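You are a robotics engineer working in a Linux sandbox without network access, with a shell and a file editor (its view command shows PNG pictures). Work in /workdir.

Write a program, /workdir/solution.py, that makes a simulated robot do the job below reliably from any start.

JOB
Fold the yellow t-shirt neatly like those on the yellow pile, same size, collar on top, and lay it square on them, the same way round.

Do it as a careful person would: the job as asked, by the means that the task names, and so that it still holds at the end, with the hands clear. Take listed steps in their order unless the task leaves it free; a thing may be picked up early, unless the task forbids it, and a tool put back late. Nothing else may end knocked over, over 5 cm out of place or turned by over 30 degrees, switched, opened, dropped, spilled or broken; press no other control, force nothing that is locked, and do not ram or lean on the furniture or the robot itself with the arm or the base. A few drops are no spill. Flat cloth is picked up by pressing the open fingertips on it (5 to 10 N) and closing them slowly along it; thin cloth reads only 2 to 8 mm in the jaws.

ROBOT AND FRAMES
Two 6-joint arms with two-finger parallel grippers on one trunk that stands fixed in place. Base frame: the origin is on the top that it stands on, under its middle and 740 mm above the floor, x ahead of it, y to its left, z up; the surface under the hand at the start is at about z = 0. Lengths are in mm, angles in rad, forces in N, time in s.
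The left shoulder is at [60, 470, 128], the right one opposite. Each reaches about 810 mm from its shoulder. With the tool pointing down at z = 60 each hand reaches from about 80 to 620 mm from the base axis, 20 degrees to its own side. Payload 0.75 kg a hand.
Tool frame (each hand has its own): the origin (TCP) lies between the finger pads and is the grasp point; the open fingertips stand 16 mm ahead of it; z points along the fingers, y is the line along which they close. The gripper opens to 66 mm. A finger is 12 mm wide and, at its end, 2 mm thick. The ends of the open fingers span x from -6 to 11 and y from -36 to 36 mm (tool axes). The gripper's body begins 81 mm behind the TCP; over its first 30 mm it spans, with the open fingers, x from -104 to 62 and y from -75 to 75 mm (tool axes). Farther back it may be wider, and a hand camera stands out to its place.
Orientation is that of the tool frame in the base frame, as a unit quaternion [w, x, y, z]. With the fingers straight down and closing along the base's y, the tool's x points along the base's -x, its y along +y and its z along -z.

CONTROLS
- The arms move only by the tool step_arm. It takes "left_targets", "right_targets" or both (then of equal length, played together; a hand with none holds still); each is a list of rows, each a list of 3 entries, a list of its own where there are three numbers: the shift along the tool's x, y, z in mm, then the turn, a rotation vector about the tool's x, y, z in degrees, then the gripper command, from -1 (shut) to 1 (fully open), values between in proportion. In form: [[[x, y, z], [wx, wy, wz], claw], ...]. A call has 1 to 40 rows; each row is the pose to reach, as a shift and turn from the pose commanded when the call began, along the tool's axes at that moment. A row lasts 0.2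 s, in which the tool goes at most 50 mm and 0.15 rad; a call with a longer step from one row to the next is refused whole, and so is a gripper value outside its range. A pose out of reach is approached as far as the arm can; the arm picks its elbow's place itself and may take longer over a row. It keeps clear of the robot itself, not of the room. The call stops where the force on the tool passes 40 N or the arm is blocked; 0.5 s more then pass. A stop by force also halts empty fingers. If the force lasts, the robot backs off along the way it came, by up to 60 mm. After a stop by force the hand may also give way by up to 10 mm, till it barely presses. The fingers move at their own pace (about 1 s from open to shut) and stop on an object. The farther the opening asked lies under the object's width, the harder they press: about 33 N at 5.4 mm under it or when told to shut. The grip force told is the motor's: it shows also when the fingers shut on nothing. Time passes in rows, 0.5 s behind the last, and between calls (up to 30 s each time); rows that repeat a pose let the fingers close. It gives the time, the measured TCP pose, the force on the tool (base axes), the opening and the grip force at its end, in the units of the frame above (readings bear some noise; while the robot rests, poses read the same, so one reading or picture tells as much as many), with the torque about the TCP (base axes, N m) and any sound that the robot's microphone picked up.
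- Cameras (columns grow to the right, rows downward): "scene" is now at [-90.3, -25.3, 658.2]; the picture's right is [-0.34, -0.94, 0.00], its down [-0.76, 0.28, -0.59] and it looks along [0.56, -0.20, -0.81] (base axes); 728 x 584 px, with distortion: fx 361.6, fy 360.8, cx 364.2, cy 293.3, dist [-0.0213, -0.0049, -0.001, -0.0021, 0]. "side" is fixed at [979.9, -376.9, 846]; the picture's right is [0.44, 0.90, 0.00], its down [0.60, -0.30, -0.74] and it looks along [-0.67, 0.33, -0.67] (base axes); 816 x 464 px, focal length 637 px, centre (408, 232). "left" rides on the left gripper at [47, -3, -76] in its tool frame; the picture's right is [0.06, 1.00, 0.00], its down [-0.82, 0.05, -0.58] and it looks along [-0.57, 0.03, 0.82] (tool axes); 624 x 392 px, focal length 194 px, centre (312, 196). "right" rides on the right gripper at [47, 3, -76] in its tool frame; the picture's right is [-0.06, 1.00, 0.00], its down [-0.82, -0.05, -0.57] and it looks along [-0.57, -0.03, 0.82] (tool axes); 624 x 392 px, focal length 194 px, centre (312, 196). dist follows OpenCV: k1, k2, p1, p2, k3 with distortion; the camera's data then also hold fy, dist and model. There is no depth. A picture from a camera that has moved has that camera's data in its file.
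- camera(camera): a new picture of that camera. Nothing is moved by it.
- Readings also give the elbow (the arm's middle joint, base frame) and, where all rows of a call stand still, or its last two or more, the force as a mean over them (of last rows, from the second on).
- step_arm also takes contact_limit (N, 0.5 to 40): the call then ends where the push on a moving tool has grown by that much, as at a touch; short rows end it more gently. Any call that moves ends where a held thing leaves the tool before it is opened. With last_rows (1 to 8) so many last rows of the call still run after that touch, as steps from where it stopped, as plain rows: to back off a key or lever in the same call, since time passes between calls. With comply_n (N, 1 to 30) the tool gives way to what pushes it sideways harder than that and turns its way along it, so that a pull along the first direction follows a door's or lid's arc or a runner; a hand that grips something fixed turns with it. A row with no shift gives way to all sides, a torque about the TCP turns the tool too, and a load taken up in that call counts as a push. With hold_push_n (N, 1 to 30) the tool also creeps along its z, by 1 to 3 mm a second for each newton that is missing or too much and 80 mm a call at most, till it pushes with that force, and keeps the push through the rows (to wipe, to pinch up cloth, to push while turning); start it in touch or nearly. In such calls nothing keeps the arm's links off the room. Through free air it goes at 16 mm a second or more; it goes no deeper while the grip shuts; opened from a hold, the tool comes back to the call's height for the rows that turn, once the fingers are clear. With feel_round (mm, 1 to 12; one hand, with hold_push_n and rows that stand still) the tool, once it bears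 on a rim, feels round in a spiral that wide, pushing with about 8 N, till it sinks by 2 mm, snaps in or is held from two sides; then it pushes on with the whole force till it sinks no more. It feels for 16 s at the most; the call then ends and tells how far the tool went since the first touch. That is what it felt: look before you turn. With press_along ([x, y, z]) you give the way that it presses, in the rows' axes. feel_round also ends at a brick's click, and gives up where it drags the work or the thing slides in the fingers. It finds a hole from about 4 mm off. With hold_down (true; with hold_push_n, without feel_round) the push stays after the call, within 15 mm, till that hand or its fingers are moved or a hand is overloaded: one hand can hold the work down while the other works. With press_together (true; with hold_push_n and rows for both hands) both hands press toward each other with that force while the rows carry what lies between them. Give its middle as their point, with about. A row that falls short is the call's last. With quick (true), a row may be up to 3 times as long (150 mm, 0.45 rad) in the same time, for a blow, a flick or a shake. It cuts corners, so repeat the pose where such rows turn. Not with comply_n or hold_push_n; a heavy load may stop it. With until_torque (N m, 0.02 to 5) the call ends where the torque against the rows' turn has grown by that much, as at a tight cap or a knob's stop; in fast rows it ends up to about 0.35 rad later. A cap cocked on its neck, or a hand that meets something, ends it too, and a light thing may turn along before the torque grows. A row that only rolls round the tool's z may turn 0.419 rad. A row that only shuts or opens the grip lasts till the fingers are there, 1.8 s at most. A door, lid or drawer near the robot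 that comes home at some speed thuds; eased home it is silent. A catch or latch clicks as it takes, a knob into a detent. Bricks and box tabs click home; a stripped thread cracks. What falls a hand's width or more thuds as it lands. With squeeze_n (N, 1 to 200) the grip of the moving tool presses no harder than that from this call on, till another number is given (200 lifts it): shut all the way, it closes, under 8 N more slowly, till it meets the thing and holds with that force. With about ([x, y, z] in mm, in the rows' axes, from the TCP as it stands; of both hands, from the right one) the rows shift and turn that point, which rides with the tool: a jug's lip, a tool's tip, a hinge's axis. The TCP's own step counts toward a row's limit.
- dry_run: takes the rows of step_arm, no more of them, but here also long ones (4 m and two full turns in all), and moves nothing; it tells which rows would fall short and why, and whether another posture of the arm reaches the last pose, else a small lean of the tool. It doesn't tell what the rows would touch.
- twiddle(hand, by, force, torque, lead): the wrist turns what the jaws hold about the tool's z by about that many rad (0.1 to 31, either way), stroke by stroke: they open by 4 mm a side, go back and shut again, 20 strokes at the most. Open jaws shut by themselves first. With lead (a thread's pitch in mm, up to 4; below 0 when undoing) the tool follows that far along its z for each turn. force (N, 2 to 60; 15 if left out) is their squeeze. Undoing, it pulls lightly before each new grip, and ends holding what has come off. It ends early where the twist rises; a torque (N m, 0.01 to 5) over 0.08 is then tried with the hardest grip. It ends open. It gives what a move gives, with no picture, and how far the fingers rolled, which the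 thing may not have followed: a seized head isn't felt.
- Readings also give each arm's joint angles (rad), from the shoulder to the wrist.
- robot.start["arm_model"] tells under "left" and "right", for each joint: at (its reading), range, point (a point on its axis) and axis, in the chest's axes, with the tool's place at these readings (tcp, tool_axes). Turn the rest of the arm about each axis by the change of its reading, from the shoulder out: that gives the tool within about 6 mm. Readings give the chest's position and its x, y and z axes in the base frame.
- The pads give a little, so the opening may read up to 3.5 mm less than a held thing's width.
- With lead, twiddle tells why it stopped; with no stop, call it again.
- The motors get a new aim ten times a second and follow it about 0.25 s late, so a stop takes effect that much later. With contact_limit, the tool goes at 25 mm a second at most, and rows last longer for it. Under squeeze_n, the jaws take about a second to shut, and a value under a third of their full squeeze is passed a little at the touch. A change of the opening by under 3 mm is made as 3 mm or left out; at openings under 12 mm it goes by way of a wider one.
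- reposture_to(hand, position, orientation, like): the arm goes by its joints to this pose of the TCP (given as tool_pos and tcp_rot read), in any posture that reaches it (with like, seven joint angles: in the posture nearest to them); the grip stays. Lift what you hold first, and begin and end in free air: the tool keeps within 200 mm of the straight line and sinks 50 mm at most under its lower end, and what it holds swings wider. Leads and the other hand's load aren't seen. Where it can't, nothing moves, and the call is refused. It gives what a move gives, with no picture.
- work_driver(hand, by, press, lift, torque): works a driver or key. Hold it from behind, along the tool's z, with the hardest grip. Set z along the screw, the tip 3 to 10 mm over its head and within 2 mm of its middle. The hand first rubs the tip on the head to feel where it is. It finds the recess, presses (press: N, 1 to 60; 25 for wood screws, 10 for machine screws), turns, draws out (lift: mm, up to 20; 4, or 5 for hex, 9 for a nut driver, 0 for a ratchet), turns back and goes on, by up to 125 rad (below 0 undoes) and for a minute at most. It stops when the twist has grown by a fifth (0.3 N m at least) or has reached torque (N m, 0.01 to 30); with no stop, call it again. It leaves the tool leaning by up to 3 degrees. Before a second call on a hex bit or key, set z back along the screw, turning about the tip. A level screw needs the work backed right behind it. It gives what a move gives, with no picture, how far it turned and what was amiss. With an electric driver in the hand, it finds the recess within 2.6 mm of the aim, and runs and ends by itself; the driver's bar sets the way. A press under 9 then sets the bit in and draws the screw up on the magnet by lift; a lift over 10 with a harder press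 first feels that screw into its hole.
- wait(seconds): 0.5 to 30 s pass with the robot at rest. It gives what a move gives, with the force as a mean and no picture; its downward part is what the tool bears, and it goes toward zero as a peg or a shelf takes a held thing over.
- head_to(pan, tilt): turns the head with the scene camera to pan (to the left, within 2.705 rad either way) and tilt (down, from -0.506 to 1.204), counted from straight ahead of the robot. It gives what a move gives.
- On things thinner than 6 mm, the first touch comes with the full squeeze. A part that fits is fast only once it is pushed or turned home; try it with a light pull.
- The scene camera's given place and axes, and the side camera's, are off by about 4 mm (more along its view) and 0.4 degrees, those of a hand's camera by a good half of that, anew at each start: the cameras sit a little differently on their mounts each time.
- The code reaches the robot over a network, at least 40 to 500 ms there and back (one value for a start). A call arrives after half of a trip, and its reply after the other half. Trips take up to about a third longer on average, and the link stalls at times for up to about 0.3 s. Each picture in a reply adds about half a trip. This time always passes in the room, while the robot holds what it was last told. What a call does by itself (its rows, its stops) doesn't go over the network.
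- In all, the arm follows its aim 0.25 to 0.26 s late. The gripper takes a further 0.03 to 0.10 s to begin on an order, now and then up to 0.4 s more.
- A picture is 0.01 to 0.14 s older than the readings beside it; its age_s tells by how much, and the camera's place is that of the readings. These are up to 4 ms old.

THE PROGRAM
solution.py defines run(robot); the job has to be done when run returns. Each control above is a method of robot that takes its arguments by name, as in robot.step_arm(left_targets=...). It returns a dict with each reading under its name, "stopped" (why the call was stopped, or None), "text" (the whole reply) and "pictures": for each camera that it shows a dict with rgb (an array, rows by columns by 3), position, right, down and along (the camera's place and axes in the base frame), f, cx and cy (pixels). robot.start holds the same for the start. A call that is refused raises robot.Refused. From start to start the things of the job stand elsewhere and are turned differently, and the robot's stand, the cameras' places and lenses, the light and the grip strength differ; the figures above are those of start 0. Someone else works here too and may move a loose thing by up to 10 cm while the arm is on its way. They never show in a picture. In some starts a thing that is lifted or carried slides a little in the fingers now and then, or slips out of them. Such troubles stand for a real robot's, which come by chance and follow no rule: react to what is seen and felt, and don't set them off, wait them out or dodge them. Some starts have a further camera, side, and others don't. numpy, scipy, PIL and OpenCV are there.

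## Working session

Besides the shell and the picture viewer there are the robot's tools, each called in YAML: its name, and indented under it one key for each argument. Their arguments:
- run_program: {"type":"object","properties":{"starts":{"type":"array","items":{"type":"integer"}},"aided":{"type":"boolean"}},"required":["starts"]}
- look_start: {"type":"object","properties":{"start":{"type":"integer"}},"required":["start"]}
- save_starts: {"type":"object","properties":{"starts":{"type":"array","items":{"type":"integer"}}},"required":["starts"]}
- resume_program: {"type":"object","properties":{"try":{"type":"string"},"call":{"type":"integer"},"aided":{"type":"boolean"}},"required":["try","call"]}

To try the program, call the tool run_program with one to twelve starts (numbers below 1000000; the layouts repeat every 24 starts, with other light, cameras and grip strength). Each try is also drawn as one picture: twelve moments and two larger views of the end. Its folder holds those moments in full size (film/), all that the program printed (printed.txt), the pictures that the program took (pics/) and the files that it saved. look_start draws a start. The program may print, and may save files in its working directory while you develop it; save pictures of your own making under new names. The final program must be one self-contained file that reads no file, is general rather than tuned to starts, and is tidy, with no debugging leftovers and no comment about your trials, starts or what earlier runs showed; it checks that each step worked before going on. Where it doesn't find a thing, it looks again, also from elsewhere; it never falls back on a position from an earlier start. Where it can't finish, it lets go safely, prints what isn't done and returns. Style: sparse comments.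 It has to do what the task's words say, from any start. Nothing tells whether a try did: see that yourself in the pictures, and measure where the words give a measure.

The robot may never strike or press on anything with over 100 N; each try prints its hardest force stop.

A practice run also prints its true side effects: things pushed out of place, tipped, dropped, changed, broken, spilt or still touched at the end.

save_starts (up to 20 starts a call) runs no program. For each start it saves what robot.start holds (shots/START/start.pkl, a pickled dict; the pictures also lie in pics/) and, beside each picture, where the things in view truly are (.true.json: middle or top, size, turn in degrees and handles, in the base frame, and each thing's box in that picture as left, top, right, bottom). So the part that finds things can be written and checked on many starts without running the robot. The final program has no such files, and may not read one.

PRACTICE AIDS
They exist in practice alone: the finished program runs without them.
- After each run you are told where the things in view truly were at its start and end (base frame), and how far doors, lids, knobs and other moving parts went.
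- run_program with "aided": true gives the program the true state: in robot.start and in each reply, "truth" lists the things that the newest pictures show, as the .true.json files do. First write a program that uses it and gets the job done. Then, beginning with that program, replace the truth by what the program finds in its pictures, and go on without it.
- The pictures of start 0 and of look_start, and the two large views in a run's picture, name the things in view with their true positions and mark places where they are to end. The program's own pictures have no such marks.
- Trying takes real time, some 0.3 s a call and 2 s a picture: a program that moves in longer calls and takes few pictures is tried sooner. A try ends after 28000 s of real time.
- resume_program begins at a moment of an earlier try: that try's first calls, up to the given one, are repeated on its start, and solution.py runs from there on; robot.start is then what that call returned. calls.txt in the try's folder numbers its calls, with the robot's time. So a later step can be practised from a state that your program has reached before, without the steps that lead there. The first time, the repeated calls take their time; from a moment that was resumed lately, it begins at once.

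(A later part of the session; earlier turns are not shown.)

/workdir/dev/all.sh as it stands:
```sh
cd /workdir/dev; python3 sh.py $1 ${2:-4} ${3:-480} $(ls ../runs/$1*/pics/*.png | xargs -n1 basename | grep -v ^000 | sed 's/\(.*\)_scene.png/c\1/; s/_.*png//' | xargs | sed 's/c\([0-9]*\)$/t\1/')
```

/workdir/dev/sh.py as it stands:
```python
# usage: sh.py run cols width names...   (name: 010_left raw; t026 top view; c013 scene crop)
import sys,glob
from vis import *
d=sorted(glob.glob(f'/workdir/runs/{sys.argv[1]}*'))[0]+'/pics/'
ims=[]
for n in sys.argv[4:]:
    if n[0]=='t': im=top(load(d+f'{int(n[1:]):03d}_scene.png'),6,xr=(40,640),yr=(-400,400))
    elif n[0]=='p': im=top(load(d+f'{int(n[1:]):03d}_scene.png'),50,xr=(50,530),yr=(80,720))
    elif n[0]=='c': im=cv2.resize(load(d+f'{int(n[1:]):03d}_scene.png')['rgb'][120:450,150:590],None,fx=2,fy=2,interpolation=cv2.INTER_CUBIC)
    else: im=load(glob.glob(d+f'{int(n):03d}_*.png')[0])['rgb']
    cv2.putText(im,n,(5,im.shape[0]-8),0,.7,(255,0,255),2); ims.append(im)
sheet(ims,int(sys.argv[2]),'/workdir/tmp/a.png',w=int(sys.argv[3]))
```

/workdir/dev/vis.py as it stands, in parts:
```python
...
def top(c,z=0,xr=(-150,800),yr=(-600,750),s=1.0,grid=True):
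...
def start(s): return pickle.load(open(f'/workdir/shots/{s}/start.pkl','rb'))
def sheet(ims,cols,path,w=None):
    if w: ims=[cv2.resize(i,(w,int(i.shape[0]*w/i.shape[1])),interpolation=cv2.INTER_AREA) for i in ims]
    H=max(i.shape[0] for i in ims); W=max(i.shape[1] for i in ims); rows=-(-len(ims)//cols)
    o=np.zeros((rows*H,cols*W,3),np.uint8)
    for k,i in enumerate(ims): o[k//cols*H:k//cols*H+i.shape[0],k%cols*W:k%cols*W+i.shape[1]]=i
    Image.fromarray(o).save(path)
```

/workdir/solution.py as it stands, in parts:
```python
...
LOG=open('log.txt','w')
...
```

View /workdir/tmp/a.png

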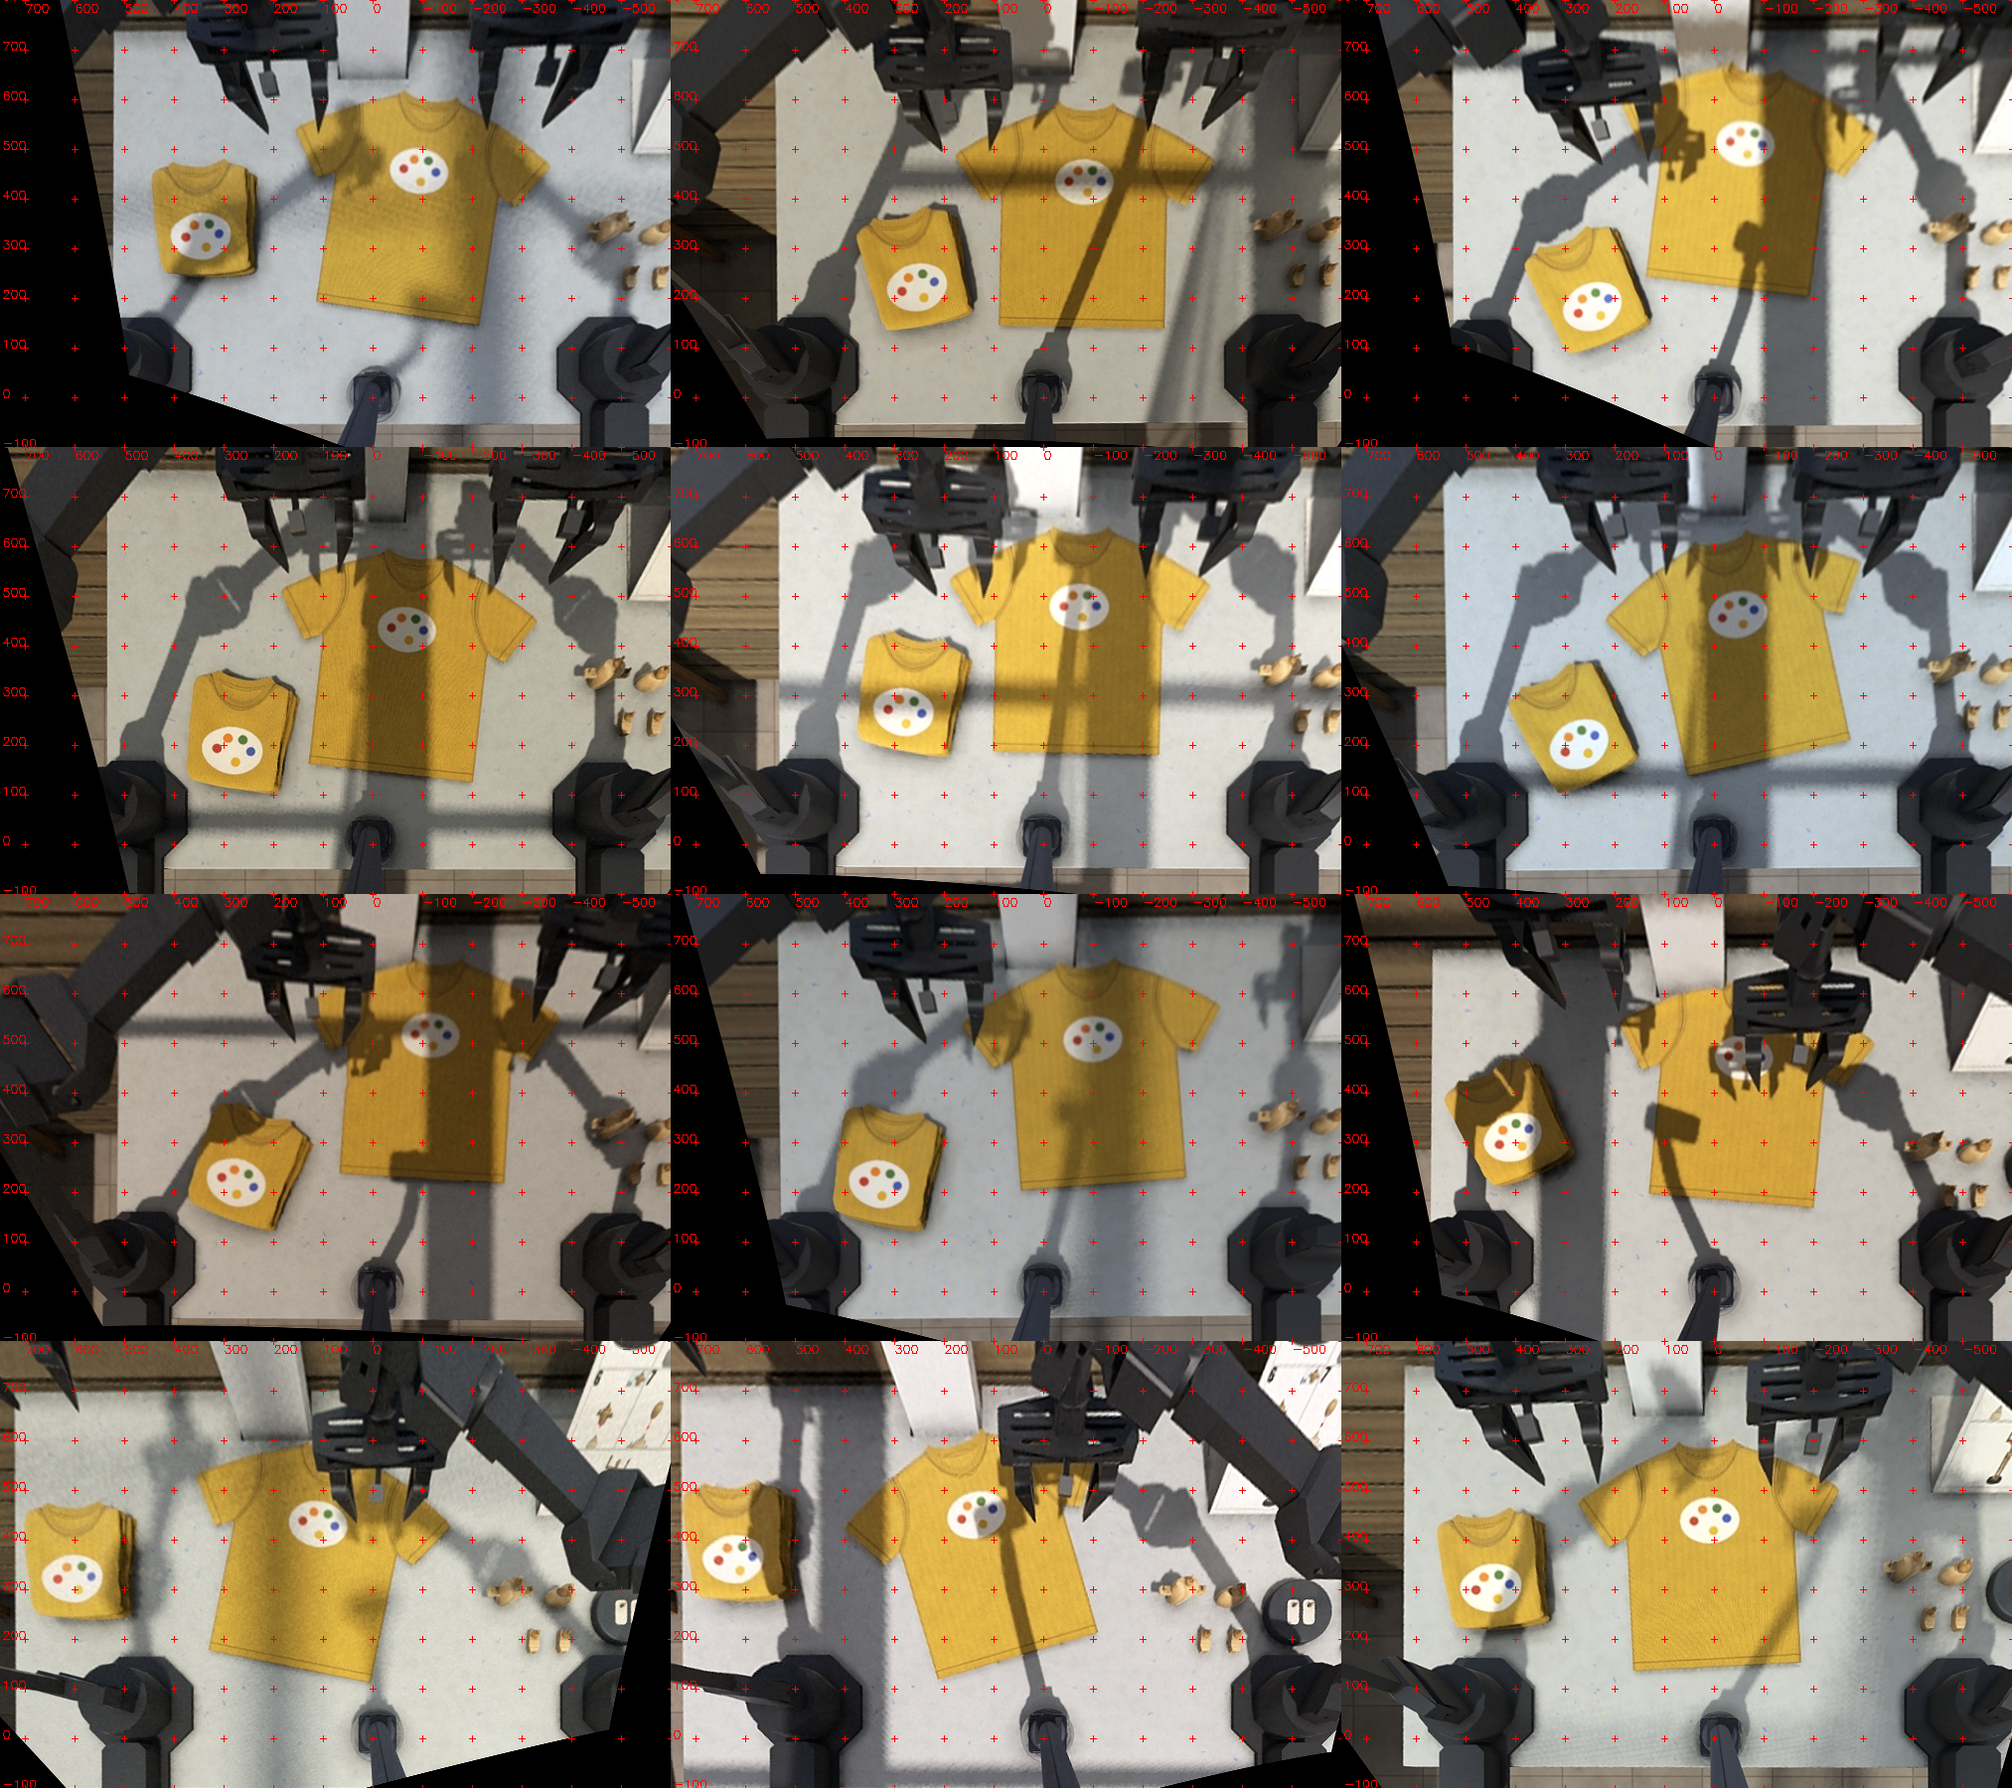

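```bash
cd /workdir
cat > dev/m_motion.py <<'E'
import cv2
import numpy as np
from scipy import ndimage, optimize
from scipy.spatial.transform import Rotation

SIDE = {'left': 1, 'right': -1}
DOWN = np.diag([-1.0, 1.0, -1.0])
TIP = 16.0
UPPER_ARM, FOREARM, HAND = 305.94, 300.0, 216.0
REACH = 590.0


class Trouble(Exception):
    """A step did not work."""


def unit(degrees):
    return np.array([np.cos(np.radians(degrees)), np.sin(np.radians(degrees))])


def heading(vector):
    return float(np.degrees(np.arctan2(vector[1], vector[0])))


def at(xy, z):
    return np.array([xy[0], xy[1], z], float)


def turn(axis, degrees):
    return Rotation.from_rotvec(np.asarray(axis) / np.linalg.norm(axis) * degrees, degrees=True).as_matrix()


def facing(yaw=0.0, pitch=0.0, roll=0.0):
    """Fingers down, then tips swung ahead by pitch and left by roll, all turned by yaw."""
    return Rotation.from_euler('ZXY', [yaw, roll, -pitch], degrees=True).as_matrix() @ DOWN


def shoulder(hand):
    return np.array([60.0, 470.0 * SIDE[hand], 128.0])


def wrist(hand, tip, rot):
    return tip - HAND * rot[:, 2] - shoulder(hand)


def leaned(hand, tip, rot):
    """The orientation nearest to rot in which the arm reaches tip."""
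    for _ in range(60):
        arm = wrist(hand, tip, rot)
        over = np.linalg.norm(arm) - REACH
        if over <= 0:
            break
        rot = turn(np.cross(rot[:, 2], arm), min(1.2, 0.3 * over + 0.03)) @ rot
    return rot


def arm_angles(arm):
    """Waist, shoulder and elbow angles for a wrist at this offset from the shoulder."""
    elbow = np.arccos(np.clip((arm @ arm - UPPER_ARM ** 2 - FOREARM ** 2) / (2 * UPPER_ARM * FOREARM), -1, 1))
    inner = np.arctan2(FOREARM * np.sin(elbow), UPPER_ARM + FOREARM * np.cos(elbow))
    return np.array([np.arctan2(arm[1], arm[0]), np.arctan2(np.hypot(*arm[:2]), arm[2]) - inner, elbow])


def forearm(angles):
    upper = Rotation.from_euler('ZY', angles[:2]).as_matrix()
    lower = Rotation.from_euler('ZY', [angles[0], angles[1] + angles[2]]).as_matrix()
    return UPPER_ARM * upper[:, 2] + FOREARM * lower[:, 2], lower


class Arms:
    """Moves the fingertips through base-frame waypoints (tip, orientation, opening)."""

    def __init__(self, robot):
        self.robot = robot
        self.reply = robot.start
        self.aim, self.sent, self.sense = {}, {}, {}
        for hand in SIDE:
            self.adopt(hand, self.opening(hand))

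    def adopt(self, hand, opening):
        self.sent[hand] = self.pose(hand)
        self.aim[hand] = (*self.pose(hand), opening)
        self.sense[hand] = np.zeros(3)

    def pose(self, hand):
        rot = Rotation.from_quat(np.roll(self.reply[hand + '_tcp_rot'], -1)).as_matrix()
        return np.array(self.reply[hand + '_tool_pos']) + TIP * rot[:, 2], rot

    def tip(self, hand):
        return self.pose(hand)[0]

    def push(self, hand):
        return self.reply[hand + '_contact_force'][2]

    def opening(self, hand):
        return self.reply[hand + '_opening']

    def lead(self, hand, tip, rot):
        """The pose to command so that the soft joints, which trail their motion, come to this one."""
        arm = wrist(hand, tip, rot)
        angles = arm_angles(arm)
        change = angles - arm_angles(wrist(hand, *self.aim[hand][:2]))
        sense = self.sense[hand] = np.clip(self.sense[hand] + np.clip(change / 0.012, -1, 1), -1, 1)
        load = (np.hypot(*arm[:2]) / 550) ** 2
        ahead = sense * [0.2, 0.45 + 0.7 * load, 0.45] - [0, 0.15 + 0.7 * load, 0]
        (old, old_rot), (new, new_rot) = forearm(angles), forearm(angles + np.radians(ahead))
        led = new_rot @ old_rot.T @ rot
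        return tip + new - old + HAND * (led - rot)[:, 2], led

    def sample(self, ways, speed, rows):
        path = {hand: [] for hand in ways}
        here = {hand: self.aim[hand] for hand in ways}
        for points in zip(*ways.values()):
            there = {hand: [old if new is None else new for old, new in zip(here[hand], point)]
                     for hand, point in zip(ways, points)}
            spin = {hand: Rotation.from_matrix(here[hand][1].T @ there[hand][1]).as_rotvec() for hand in ways}
            count = max(rows, *(int(np.ceil(max(np.linalg.norm(there[hand][0] - here[hand][0]) / (0.2 * speed),
                                                np.linalg.norm(spin[hand]) / 0.125))) for hand in ways))
            for hand in ways:
                (tip0, rot0, gap0), (tip1, _, gap1) = here[hand], there[hand]
                for part in np.arange(1, count + 1) / count:
                    tip = tip0 + part * (tip1 - tip0)
                    rot = rot0 @ Rotation.from_rotvec(part * spin[hand]).as_matrix()
                    path[hand].append((tip, leaned(hand, tip, rot), gap0 + part * (gap1 - gap0)))
            here = there
        return path

    def move(self, ways, speed=150.0, rows=1):
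        """None in a waypoint keeps that entry; each leg takes at least so many rows."""
        path = self.sample(ways, speed, rows)
        for first in range(0, len(next(iter(path.values()))), 40):
            targets = {}
            for hand in ways:
                tip0, rot0 = self.sent[hand]
                targets[hand + '_targets'] = steps = []
                for aim in path[hand][first:first + 40]:
                    tip, rot = self.sent[hand] = self.lead(hand, *aim[:2])
                    self.aim[hand] = aim
                    steps.append([(rot0.T @ (tip - tip0 - TIP * (rot - rot0)[:, 2])).tolist(),
                                  Rotation.from_matrix(rot0.T @ rot).as_rotvec(degrees=True).tolist(),
                                  float(np.clip(aim[2] / 33 - 1, -1, 1))])
            self.play(targets, ways)

    def play(self, targets, hands):
        steps = np.concatenate([np.diff([[[0] * 3] * 2] + [row[:2] for row in rows], axis=0)
                                for rows in targets.values()])
        long_rows = bool((np.linalg.norm(steps, axis=2) > [49.5, 8.5]).any())
        try:
            self.reply = self.robot.step_arm(**targets, **({'quick': True} if long_rows else {}))
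            why = self.reply['stopped'] or next((key for key in self.reply if 'out of reach' in key), None)
        except self.robot.Refused as refusal:
            why = str(refusal)
        if why:
            for hand in hands:
                self.adopt(hand, self.aim[hand][2])
            raise Trouble(f'a move ended early ({why})')
E
cat > dev/dbg.py <<'E'


import time, json, sys
T0=time.time(); LOG=open('log.txt','w')
def log(*a): print(*a,file=LOG,flush=True)
_play=Arms.play
def play(s,targets,hands):
    f=sys._getframe(2); tag=getattr(s,'tag',None) or f'{f.f_code.co_name}:{f.f_lineno}'; s.tag=None
    try: _play(s,targets,hands)
    finally:
        r=s.reply
        for h in hands:
            log(f"{tag:12s} {h[0]} t{r['t']:.1f} w{time.time()-T0:.0f} aim",s.aim[h][0].round().astype(int),'err',(s.tip(h)-s.aim[h][0]).round().astype(int),'z',s.tip(h)[2].round(1),'F',np.round(r[h+'_contact_force']).astype(int),'op',r[h+'_opening'],r[h+'_gripper_force'],r['stopped'] or '')
        extra=[l for l in r['text'].split('\n') if not l.startswith(('t:','left_','right_','chest','head','truth')) and 'allow a turn' not in l]
        if extra: log('   ',extra)
        for t in r.get('truth',[]):
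            if t['name']=='yellow t-shirt':
                q=np.array(t['own_corners']+[t['neck']]).astype(int)
                if np.abs(q-getattr(s,'lastq',0)).max()>3: log('      T',q.tolist(),t['top_z']); s.lastq=q
Arms.play=play
def resumed(robot):
    if 'left_tool_pos' not in robot.start: robot.start=robot.wait(seconds=0.5)
    A=Arms(robot)
    for h,k in SIDE.items():
        p=np.array([290,300.*k,290])
        if np.linalg.norm(A.tip(h)-p)<25:
            A.sent[h]=(p,facing()); A.aim[h]=(p,facing(),A.aim[h][2])
    return A
def pics(A,*cams):
    for c in cams:
        try: r=A.robot.camera(camera=c)
        except A.robot.Refused: pass
    return r
def tshirt(r): return [t for t in r['truth'] if t['name']=='yellow t-shirt'][0]
E
cat > dev/xp.py <<'E'
def park(A):
    A.move({h:[(at(A.aim[h][0],max(120,A.aim[h][0][2])),None,None),(at((290,300*k),290),facing(),36)] for h,k in SIDE.items()},200)
def pinch(A,goals,opening=36,push=9,top=4,rows=2):
    A.move({h:[(at(p,70),R,opening),(at(p,top+10),R,opening)] for h,(p,R) in goals.items()},180)
    base={h:A.push(h) for h in goals}
    fix={h:np.clip(p-A.tip(h)[:2],-10,10) for h,(p,R) in goals.items()}
    z={h:-4. for h in goals}; todo=list(goals)
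    for k in range(8):
        A.move({h:[(at(goals[h][0]+fix[h],z[h]),None,None)] for h in todo},50)
        todo=[h for h in goals if A.push(h)-base[h]<push-2]
        for h in todo: z[h]-=float(np.clip((push+1-(A.push(h)-base[h]))/1.1,2,10))
        if not todo: break
    A.move({h:[(None,None,0)] for h in goals},rows=rows)
def project(c,Q):
    Q=np.asarray(Q,float)-c['position']
    z=Q@c['along']; x=Q@c['right']/z; y=Q@c['down']/z
    k1,k2,p1,p2,k3=c['dist']; r=x*x+y*y; g=1+k1*r+k2*r*r+k3*r**3
    x,y=x*g+2*p1*x*y+p2*(r+2*x*x), y*g+p1*(r+2*y*y)+2*p2*x*y
    return np.stack([c['cx']+c['f']*x,c['cy']+c['fy']*y],-1)
def blob(r,near,z):
    ndi=ndimage
    c=r['pictures']['scene']; X,Y=np.meshgrid(np.arange(30,700,2.),np.arange(-420,760,2.),indexing='ij')
    uv=project(c,np.stack([X,Y,X*0+z],-1)).astype(np.float32)-.5
    hsv=cv2.cvtColor(cv2.remap(c['rgb'],uv[...,0],uv[...,1],1),cv2.COLOR_RGB2HSV)
    m=ndi.binary_opening(ndi.binary_fill_holes((hsv[...,0]>15)&(hsv[...,0]<30)&(hsv[...,1]>140)),iterations=2)
    L,n=ndi.label(m); k=L[int((near[0]-30)/2),int((near[1]+420)/2)]
    pts=np.stack([X[L==k],Y[L==k]],1); best=None
    for a in np.arange(-44,45,.5):
        q=pts@np.array([unit(a),unit(a+90)]).T; lo,hi=np.percentile(q,[2,98],axis=0); s=(hi-lo)/.96
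        if best is None or s.prod()<best[0]: best=(s.prod(),a,((lo+hi)/2)@np.array([unit(a),unit(a+90)]),s)
    log('blob',best); return best[1:]
E
cat > dev/mk.sh <<'E'
cd /workdir; cat dev/m_motion.py dev/dbg.py dev/xp.py dev/$1.py > solution.py; python3 -m py_compile solution.py
E
cat > dev/lg.sh <<'E'
d=$(ls -d /workdir/runs/$1* | head -1); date; ls $d/pics/*.png | xargs -n1 basename | sed 's/.png//' | xargs; cat $d/log.txt | cut -c1-220 | grep -v "${2:-^park}" | sed 's/  */ /g; s/\[ /[/g; s/, /,/g'
E
cat > dev/f1.py <<'E'
def mid_fold(A,m,yaw,end,yaw2,w=55,H=130):
    def pose(h,c,a):
        k=SIDE[h]; return c+unit(a+90)*w*k, facing(a-90,30 if k>0 else -25)
    g={h:pose(h,m,yaw) for h in SIDE}
    A.move({h:[(at(p+unit(yaw+90)*70*SIDE[h],150),R,56)] for h,(p,R) in g.items()},200)
    pinch(A,g,56,14,8,3)
    def go(tag,pts,speed=110,gap=None):
        A.tag=tag; A.move({h:[(at(pose(h,c,a)[0],z),pose(h,c,a)[1],gap) for c,a,z in pts] for h in SIDE},speed)
    u=unit(yaw); top=m+u*(H-25)
    go('lift',[(m+u*5,yaw,35),(top,yaw,H)]); pics(A,'side','scene')
    def mid(t): return top+(end-top)*t, yaw+(yaw2-yaw)*t
    go('pull',[(*mid(.3),H)]); pics(A,'side','scene')
    go('pull',[(*mid(.62),H-15)]); pics(A,'side')
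    go('lay',[(*mid(1),14)]); pics(A,'side')
    go('open',[(*mid(1),14)],gap=30)
    u=unit(yaw2)
    go('free',[(end-u*30,yaw2,32),(end-u*30,yaw2,100)])
    A.move({h:[(at((220,-40+200*k),220),None,None)] for h,k in SIDE.items()},200)
    park(A); return pics(A,'side','scene')
def run(robot):
    A=resumed(robot)
    r=mid_fold(A,np.array([358,-12.]),-2,np.array([150,-80.]),8)
    blob(r,tshirt(r)['centre'],18)
E
bash dev/mk.sh f1
```

```text
(no output)
```

resume_program:
  try: "006_start1"
  call: 36
  aided: true

```text
start 1: the program ran to its end; ended at 95 s after 22 calls; force stops 0; side effects: none; picture: runs/010_start1/film.png
truly, at the start (base frame, mm): yellow t-shirt middle [373.0, -88.0, 2.0], its own corners (two of the hem, then the upper outer ends) [[146.0, 84.0, 2.0], [137.0, -248.0, 2.0], [481.0, -343.0, 3.0], [494.0, 161.0, 3.0]], the middle of its top edge [576.0, -93.0, 2.0], 100% lying open; folded yellow t-shirt middle [249.0, 242.0, 31.0], turned -76.0 degrees; folded yellow t-shirt middle [263.0, 243.0, 10.0], turned -79.0 degrees; wooden chest middle [324.0, -455.0, 39.0], turned -90.0 degrees; wooden foot middle [239.0, -510.0, 17.0], turned -90.0 degrees
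truly, at the end (base frame, mm): yellow t-shirt middle [218.0, -70.0, 13.0], its own corners (two of the hem, then the upper outer ends) [[209.0, -18.0, 1.0], [231.0, -107.0, 1.0], [265.0, -42.0, 8.0], [277.0, -102.0, 8.0]], the middle of its top edge [337.0, -60.0, 2.0], 30% lying open; folded yellow t-shirt middle [249.0, 242.0, 31.0], turned -76.0 degrees; folded yellow t-shirt middle [263.0, 243.0, 10.0], turned -79.0 degrees; wooden chest middle [324.0, -455.0, 39.0], turned -90.0 degrees; wooden foot middle [239.0, -510.0, 17.0], turned -90.0 degrees; wooden pelvis middle [325.0, -560.0, 27.0], turned -90.0 degrees; wooden foot middle [239.0, -570.0, 17.0], turned -90.0 degrees
```

```bash
cd /workdir && bash dev/lg.sh 010 && bash dev/all.sh 010 3 620
```

```text
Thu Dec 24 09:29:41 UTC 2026
057_side 058_scene 060_side 061_scene 063_side 065_side 072_side 073_scene
mid_fold:226 l t63.9 w8 aim [362 113 150] err [0 1 5] z 154.6 F [-12 9 -4] op 56.0 0.1 
mid_fold:226 r t63.9 w8 aim [354 -137 150] err [-3 -2 2] z 151.7 F [0 -2 3] op 56.0 0.2 
 T [[149,35,2],[148,-46,2],[496,-20,5],[490,-81,1],[574,-33,2]] 24.0
pinch:194 l t65.5 w14 aim [360 43 18] err [-1 -2 2] z 20.2 F [3 -2 5] op 56.0 0.0 
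pinch:194 r t65.5 w14 aim [356 -67 18] err [-4 -1 1] z 19.5 F [2 1 6] op 56.0 0.1 
pinch:199 l t66.8 w26 aim [361 45 -4] err [-2 -6 13] z 8.6 F [1 -2 14] op 56.0 0.0 
pinch:199 r t66.8 w26 aim [360 -66 -4] err [-3 2 7] z 3.3 F [-7 -5 13] op 55.6 0.0 
pinch:199 l t67.7 w37 aim [361 45 -9] err [-1 -7 17] z 8.4 F [-4 4 17] op 56.0 0.0 
pinch:199 r t67.7 w37 aim [360 -66 -11] err [-1 5 14] z 3.1 F [-3 -2 16] op 55.6 0.1 
 T [[153,35,2],[152,-48,2],[496,-20,5],[490,-81,1],[574,-32,2]] 25.0
pinch:199 l t68.5 w46 aim [361 45 -12] err [0 -8 20] z 8.5 F [-1 1 18] op 56.0 0.1 
pinch:199 r t68.5 w46 aim [360 -66 -15] err [0 6 18] z 3.0 F [-2 -2 20] op 55.6 0.3 
pinch:203 l t75.4 w132 aim [361 45 -12] err [1 -8 20] z 8.4 F [-1 1 18] op 6.0 18.6 
pinch:203 r t75.4 w132 aim [360 -66 -15] err [2 7 18] z 3.0 F [-2 0 16] op 8.6 8.2 
 T [[178,35,2],[180,-52,2],[483,-17,5],[478,-79,1],[561,-26,2]] 30.0
lift l t78.0 w165 aim [465 39 130] err [0 0 2] z 131.6 F [-19 13 -5] op 6.0 18.4 
lift r t78.0 w165 aim [461 -71 130] err [-1 1 1] z 130.5 F [-15 -11 -4] op 8.0 6.0 
 T [[356,24,2],[359,-69,2],[478,-14,10],[458,-72,4],[567,-32,2]] 154.0
pull l t80.3 w197 aim [368 20 130] err [-2 1 -2] z 128.4 F [14 -15 1] op 6.0 18.5 
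pull r t80.3 w197 aim [370 -90 130] err [-3 -1 0] z 130.4 F [13 10 0] op 8.0 5.9 
 T [[349,14,2],[343,-75,2],[407,-29,6],[403,-83,1],[499,-52,2]] 154.0
pull l t82.6 w224 aim [265 -1 115] err [0 0 -1] z 114.2 F [9 -17 0] op 6.0 18.1 
pull r t82.6 w224 aim [273 -110 115] err [-2 -2 -2] z 113.4 F [10 10 1] op 8.0 6.5 
 T [[278,-8,2],[281,-97,2],[335,-45,5],[338,-101,2],[420,-66,2]] 136.0
lay l t85.0 w255 aim [142 -26 14] err [0 0 3] z 17.0 F [2 -3 7] op 6.0 18.5 
lay r t85.0 w255 aim [158 -134 14] err [-1 0 5] z 18.8 F [2 1 6] op 8.0 6.0 
 T [[217,-22,1],[236,-109,1],[272,-47,10],[282,-108,9],[344,-67,2]] 41.0
open l t87.3 w279 aim [142 -26 14] err [0 0 3] z 17.1 F [-2 -2 2] op 29.8 0.0 
open r t87.3 w279 aim [158 -134 14] err [-1 0 4] z 17.8 F [1 2 1] op 29.8 0.0 
free l t89.2 w293 aim [113 -30 100] err [-1 0 -3] z 96.6 F [0 1 -9] op 29.8 0.0 
free r t89.2 w293 aim [128 -139 100] err [-1 0 -1] z 99.2 F [1 2 -8] op 29.8 0.0 
 T [[209,-18,1],[231,-107,1],[265,-42,8],[277,-102,8],[337,-60,2]] 41.0
mid_fold:239 l t91.3 w296 aim [220 160 220] err [-2 1 -3] z 216.9 F [1 -2 -8] op 29.8 0.0 
mid_fold:239 r t91.3 w296 aim [220 -240 220] err [1 -1 1] z 220.7 F [0 3 -7] op 29.8 0.0 
blob (np.float64(40010.388632667265),np.float64(9.0),array([224.2292242 ,-62.50758547]),array([209.61658283,190.87415744]))
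```

View /workdir/tmp/a.png

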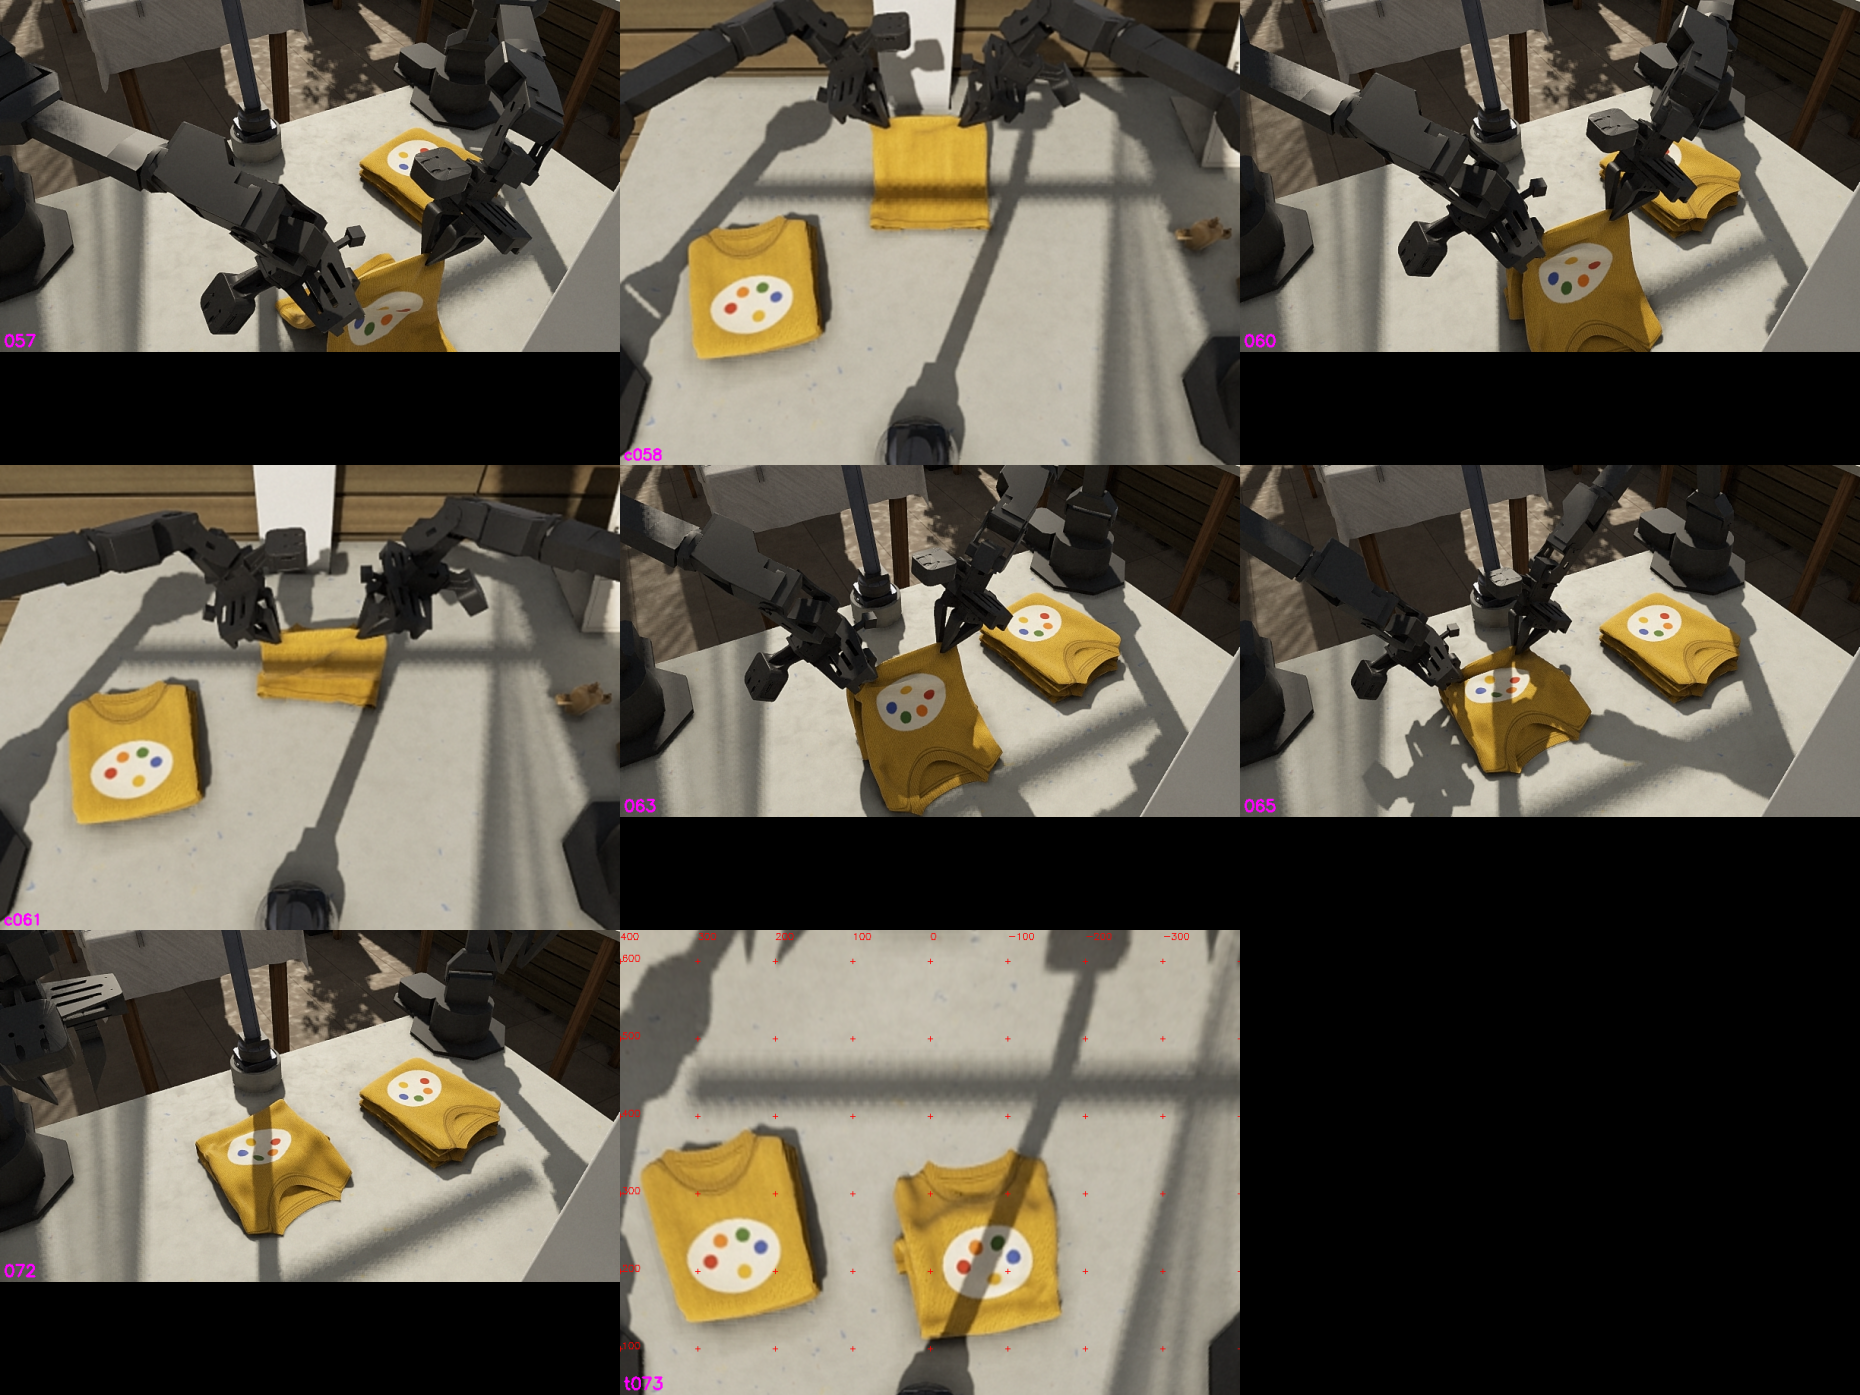

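```bash
cd /workdir
python3 - <<'E'
import sys; sys.path.insert(0,'dev')
from vis import *
ims=[]
for s in range(12):
    c=start(s)['pictures']['scene']
    t=top(c,0,xr=(-50,760),yr=(-560,850),s=3,grid=False)
    f=cv2.GaussianBlur(t,(0,0),.7).astype(float); r,g,b=f[...,0],f[...,1],f[...,2]
    y=(np.minimum(r,g)-b)/(r+8)
    m=y>.4
    print(s,np.percentile(y[m],[5,25,50,75,95]).round(2),np.percentile((g/r)[m],[2,50,98]).round(2),c['position'],c['f'])
    ims.append(cv2.applyColorMap(np.clip(y*320,0,255).astype(np.uint8),cv2.COLORMAP_JET)[...,::-1])
sheet(ims,4,'tmp/a.png')
E
```

```text
0 [0.42 0.43 0.45 0.46 0.47] [0.78 0.81 0.83] [-90.3 -25.3 658.2] 361.6
1 [0.44 0.46 0.48 0.49 0.5 ] [0.71 0.77 0.79] [-81.5  -2.9 664.4] 338.7
2 [0.42 0.44 0.46 0.48 0.49] [0.76 0.82 0.84] [-87.7 -32.2 665.3] 312.9
3 [0.43 0.46 0.47 0.48 0.49] [0.73 0.76 0.78] [-93.6 -10.8 650.5] 398.6
4 [0.43 0.45 0.46 0.47 0.48] [0.76 0.79 0.83] [-81.1  -7.3 665.3] 324.7
5 [0.42 0.45 0.46 0.48 0.49] [0.8  0.85 0.87] [-86.5  -8.4 658.1] 353.5
6 [0.41 0.43 0.45 0.46 0.47] [0.68 0.72 0.76] [-81.7  -3.5 664. ] 349.3
7 [0.42 0.44 0.45 0.46 0.46] [0.77 0.79 0.8 ] [-90.8 -18.8 655.4] 357.9
8 [0.41 0.44 0.46 0.47 0.48] [0.71 0.78 0.79] [-91.7 -23.5 655.8] 330.8
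9 [0.43 0.46 0.47 0.48 0.5 ] [0.75 0.8  0.84] [-88.8  18.9 657.7] 395.8
10 [0.41 0.44 0.46 0.47 0.47] [0.72 0.8  0.82] [-88.2  19.9 658.8] 319.5
11 [0.43 0.46 0.47 0.48 0.49] [0.78 0.81 0.82] [-93.6  10.3 650.4] 351.9<stdin>:10: RuntimeWarning: divide by zero encountered in divide
<stdin>:10: RuntimeWarning: invalid value encountered in divide
```

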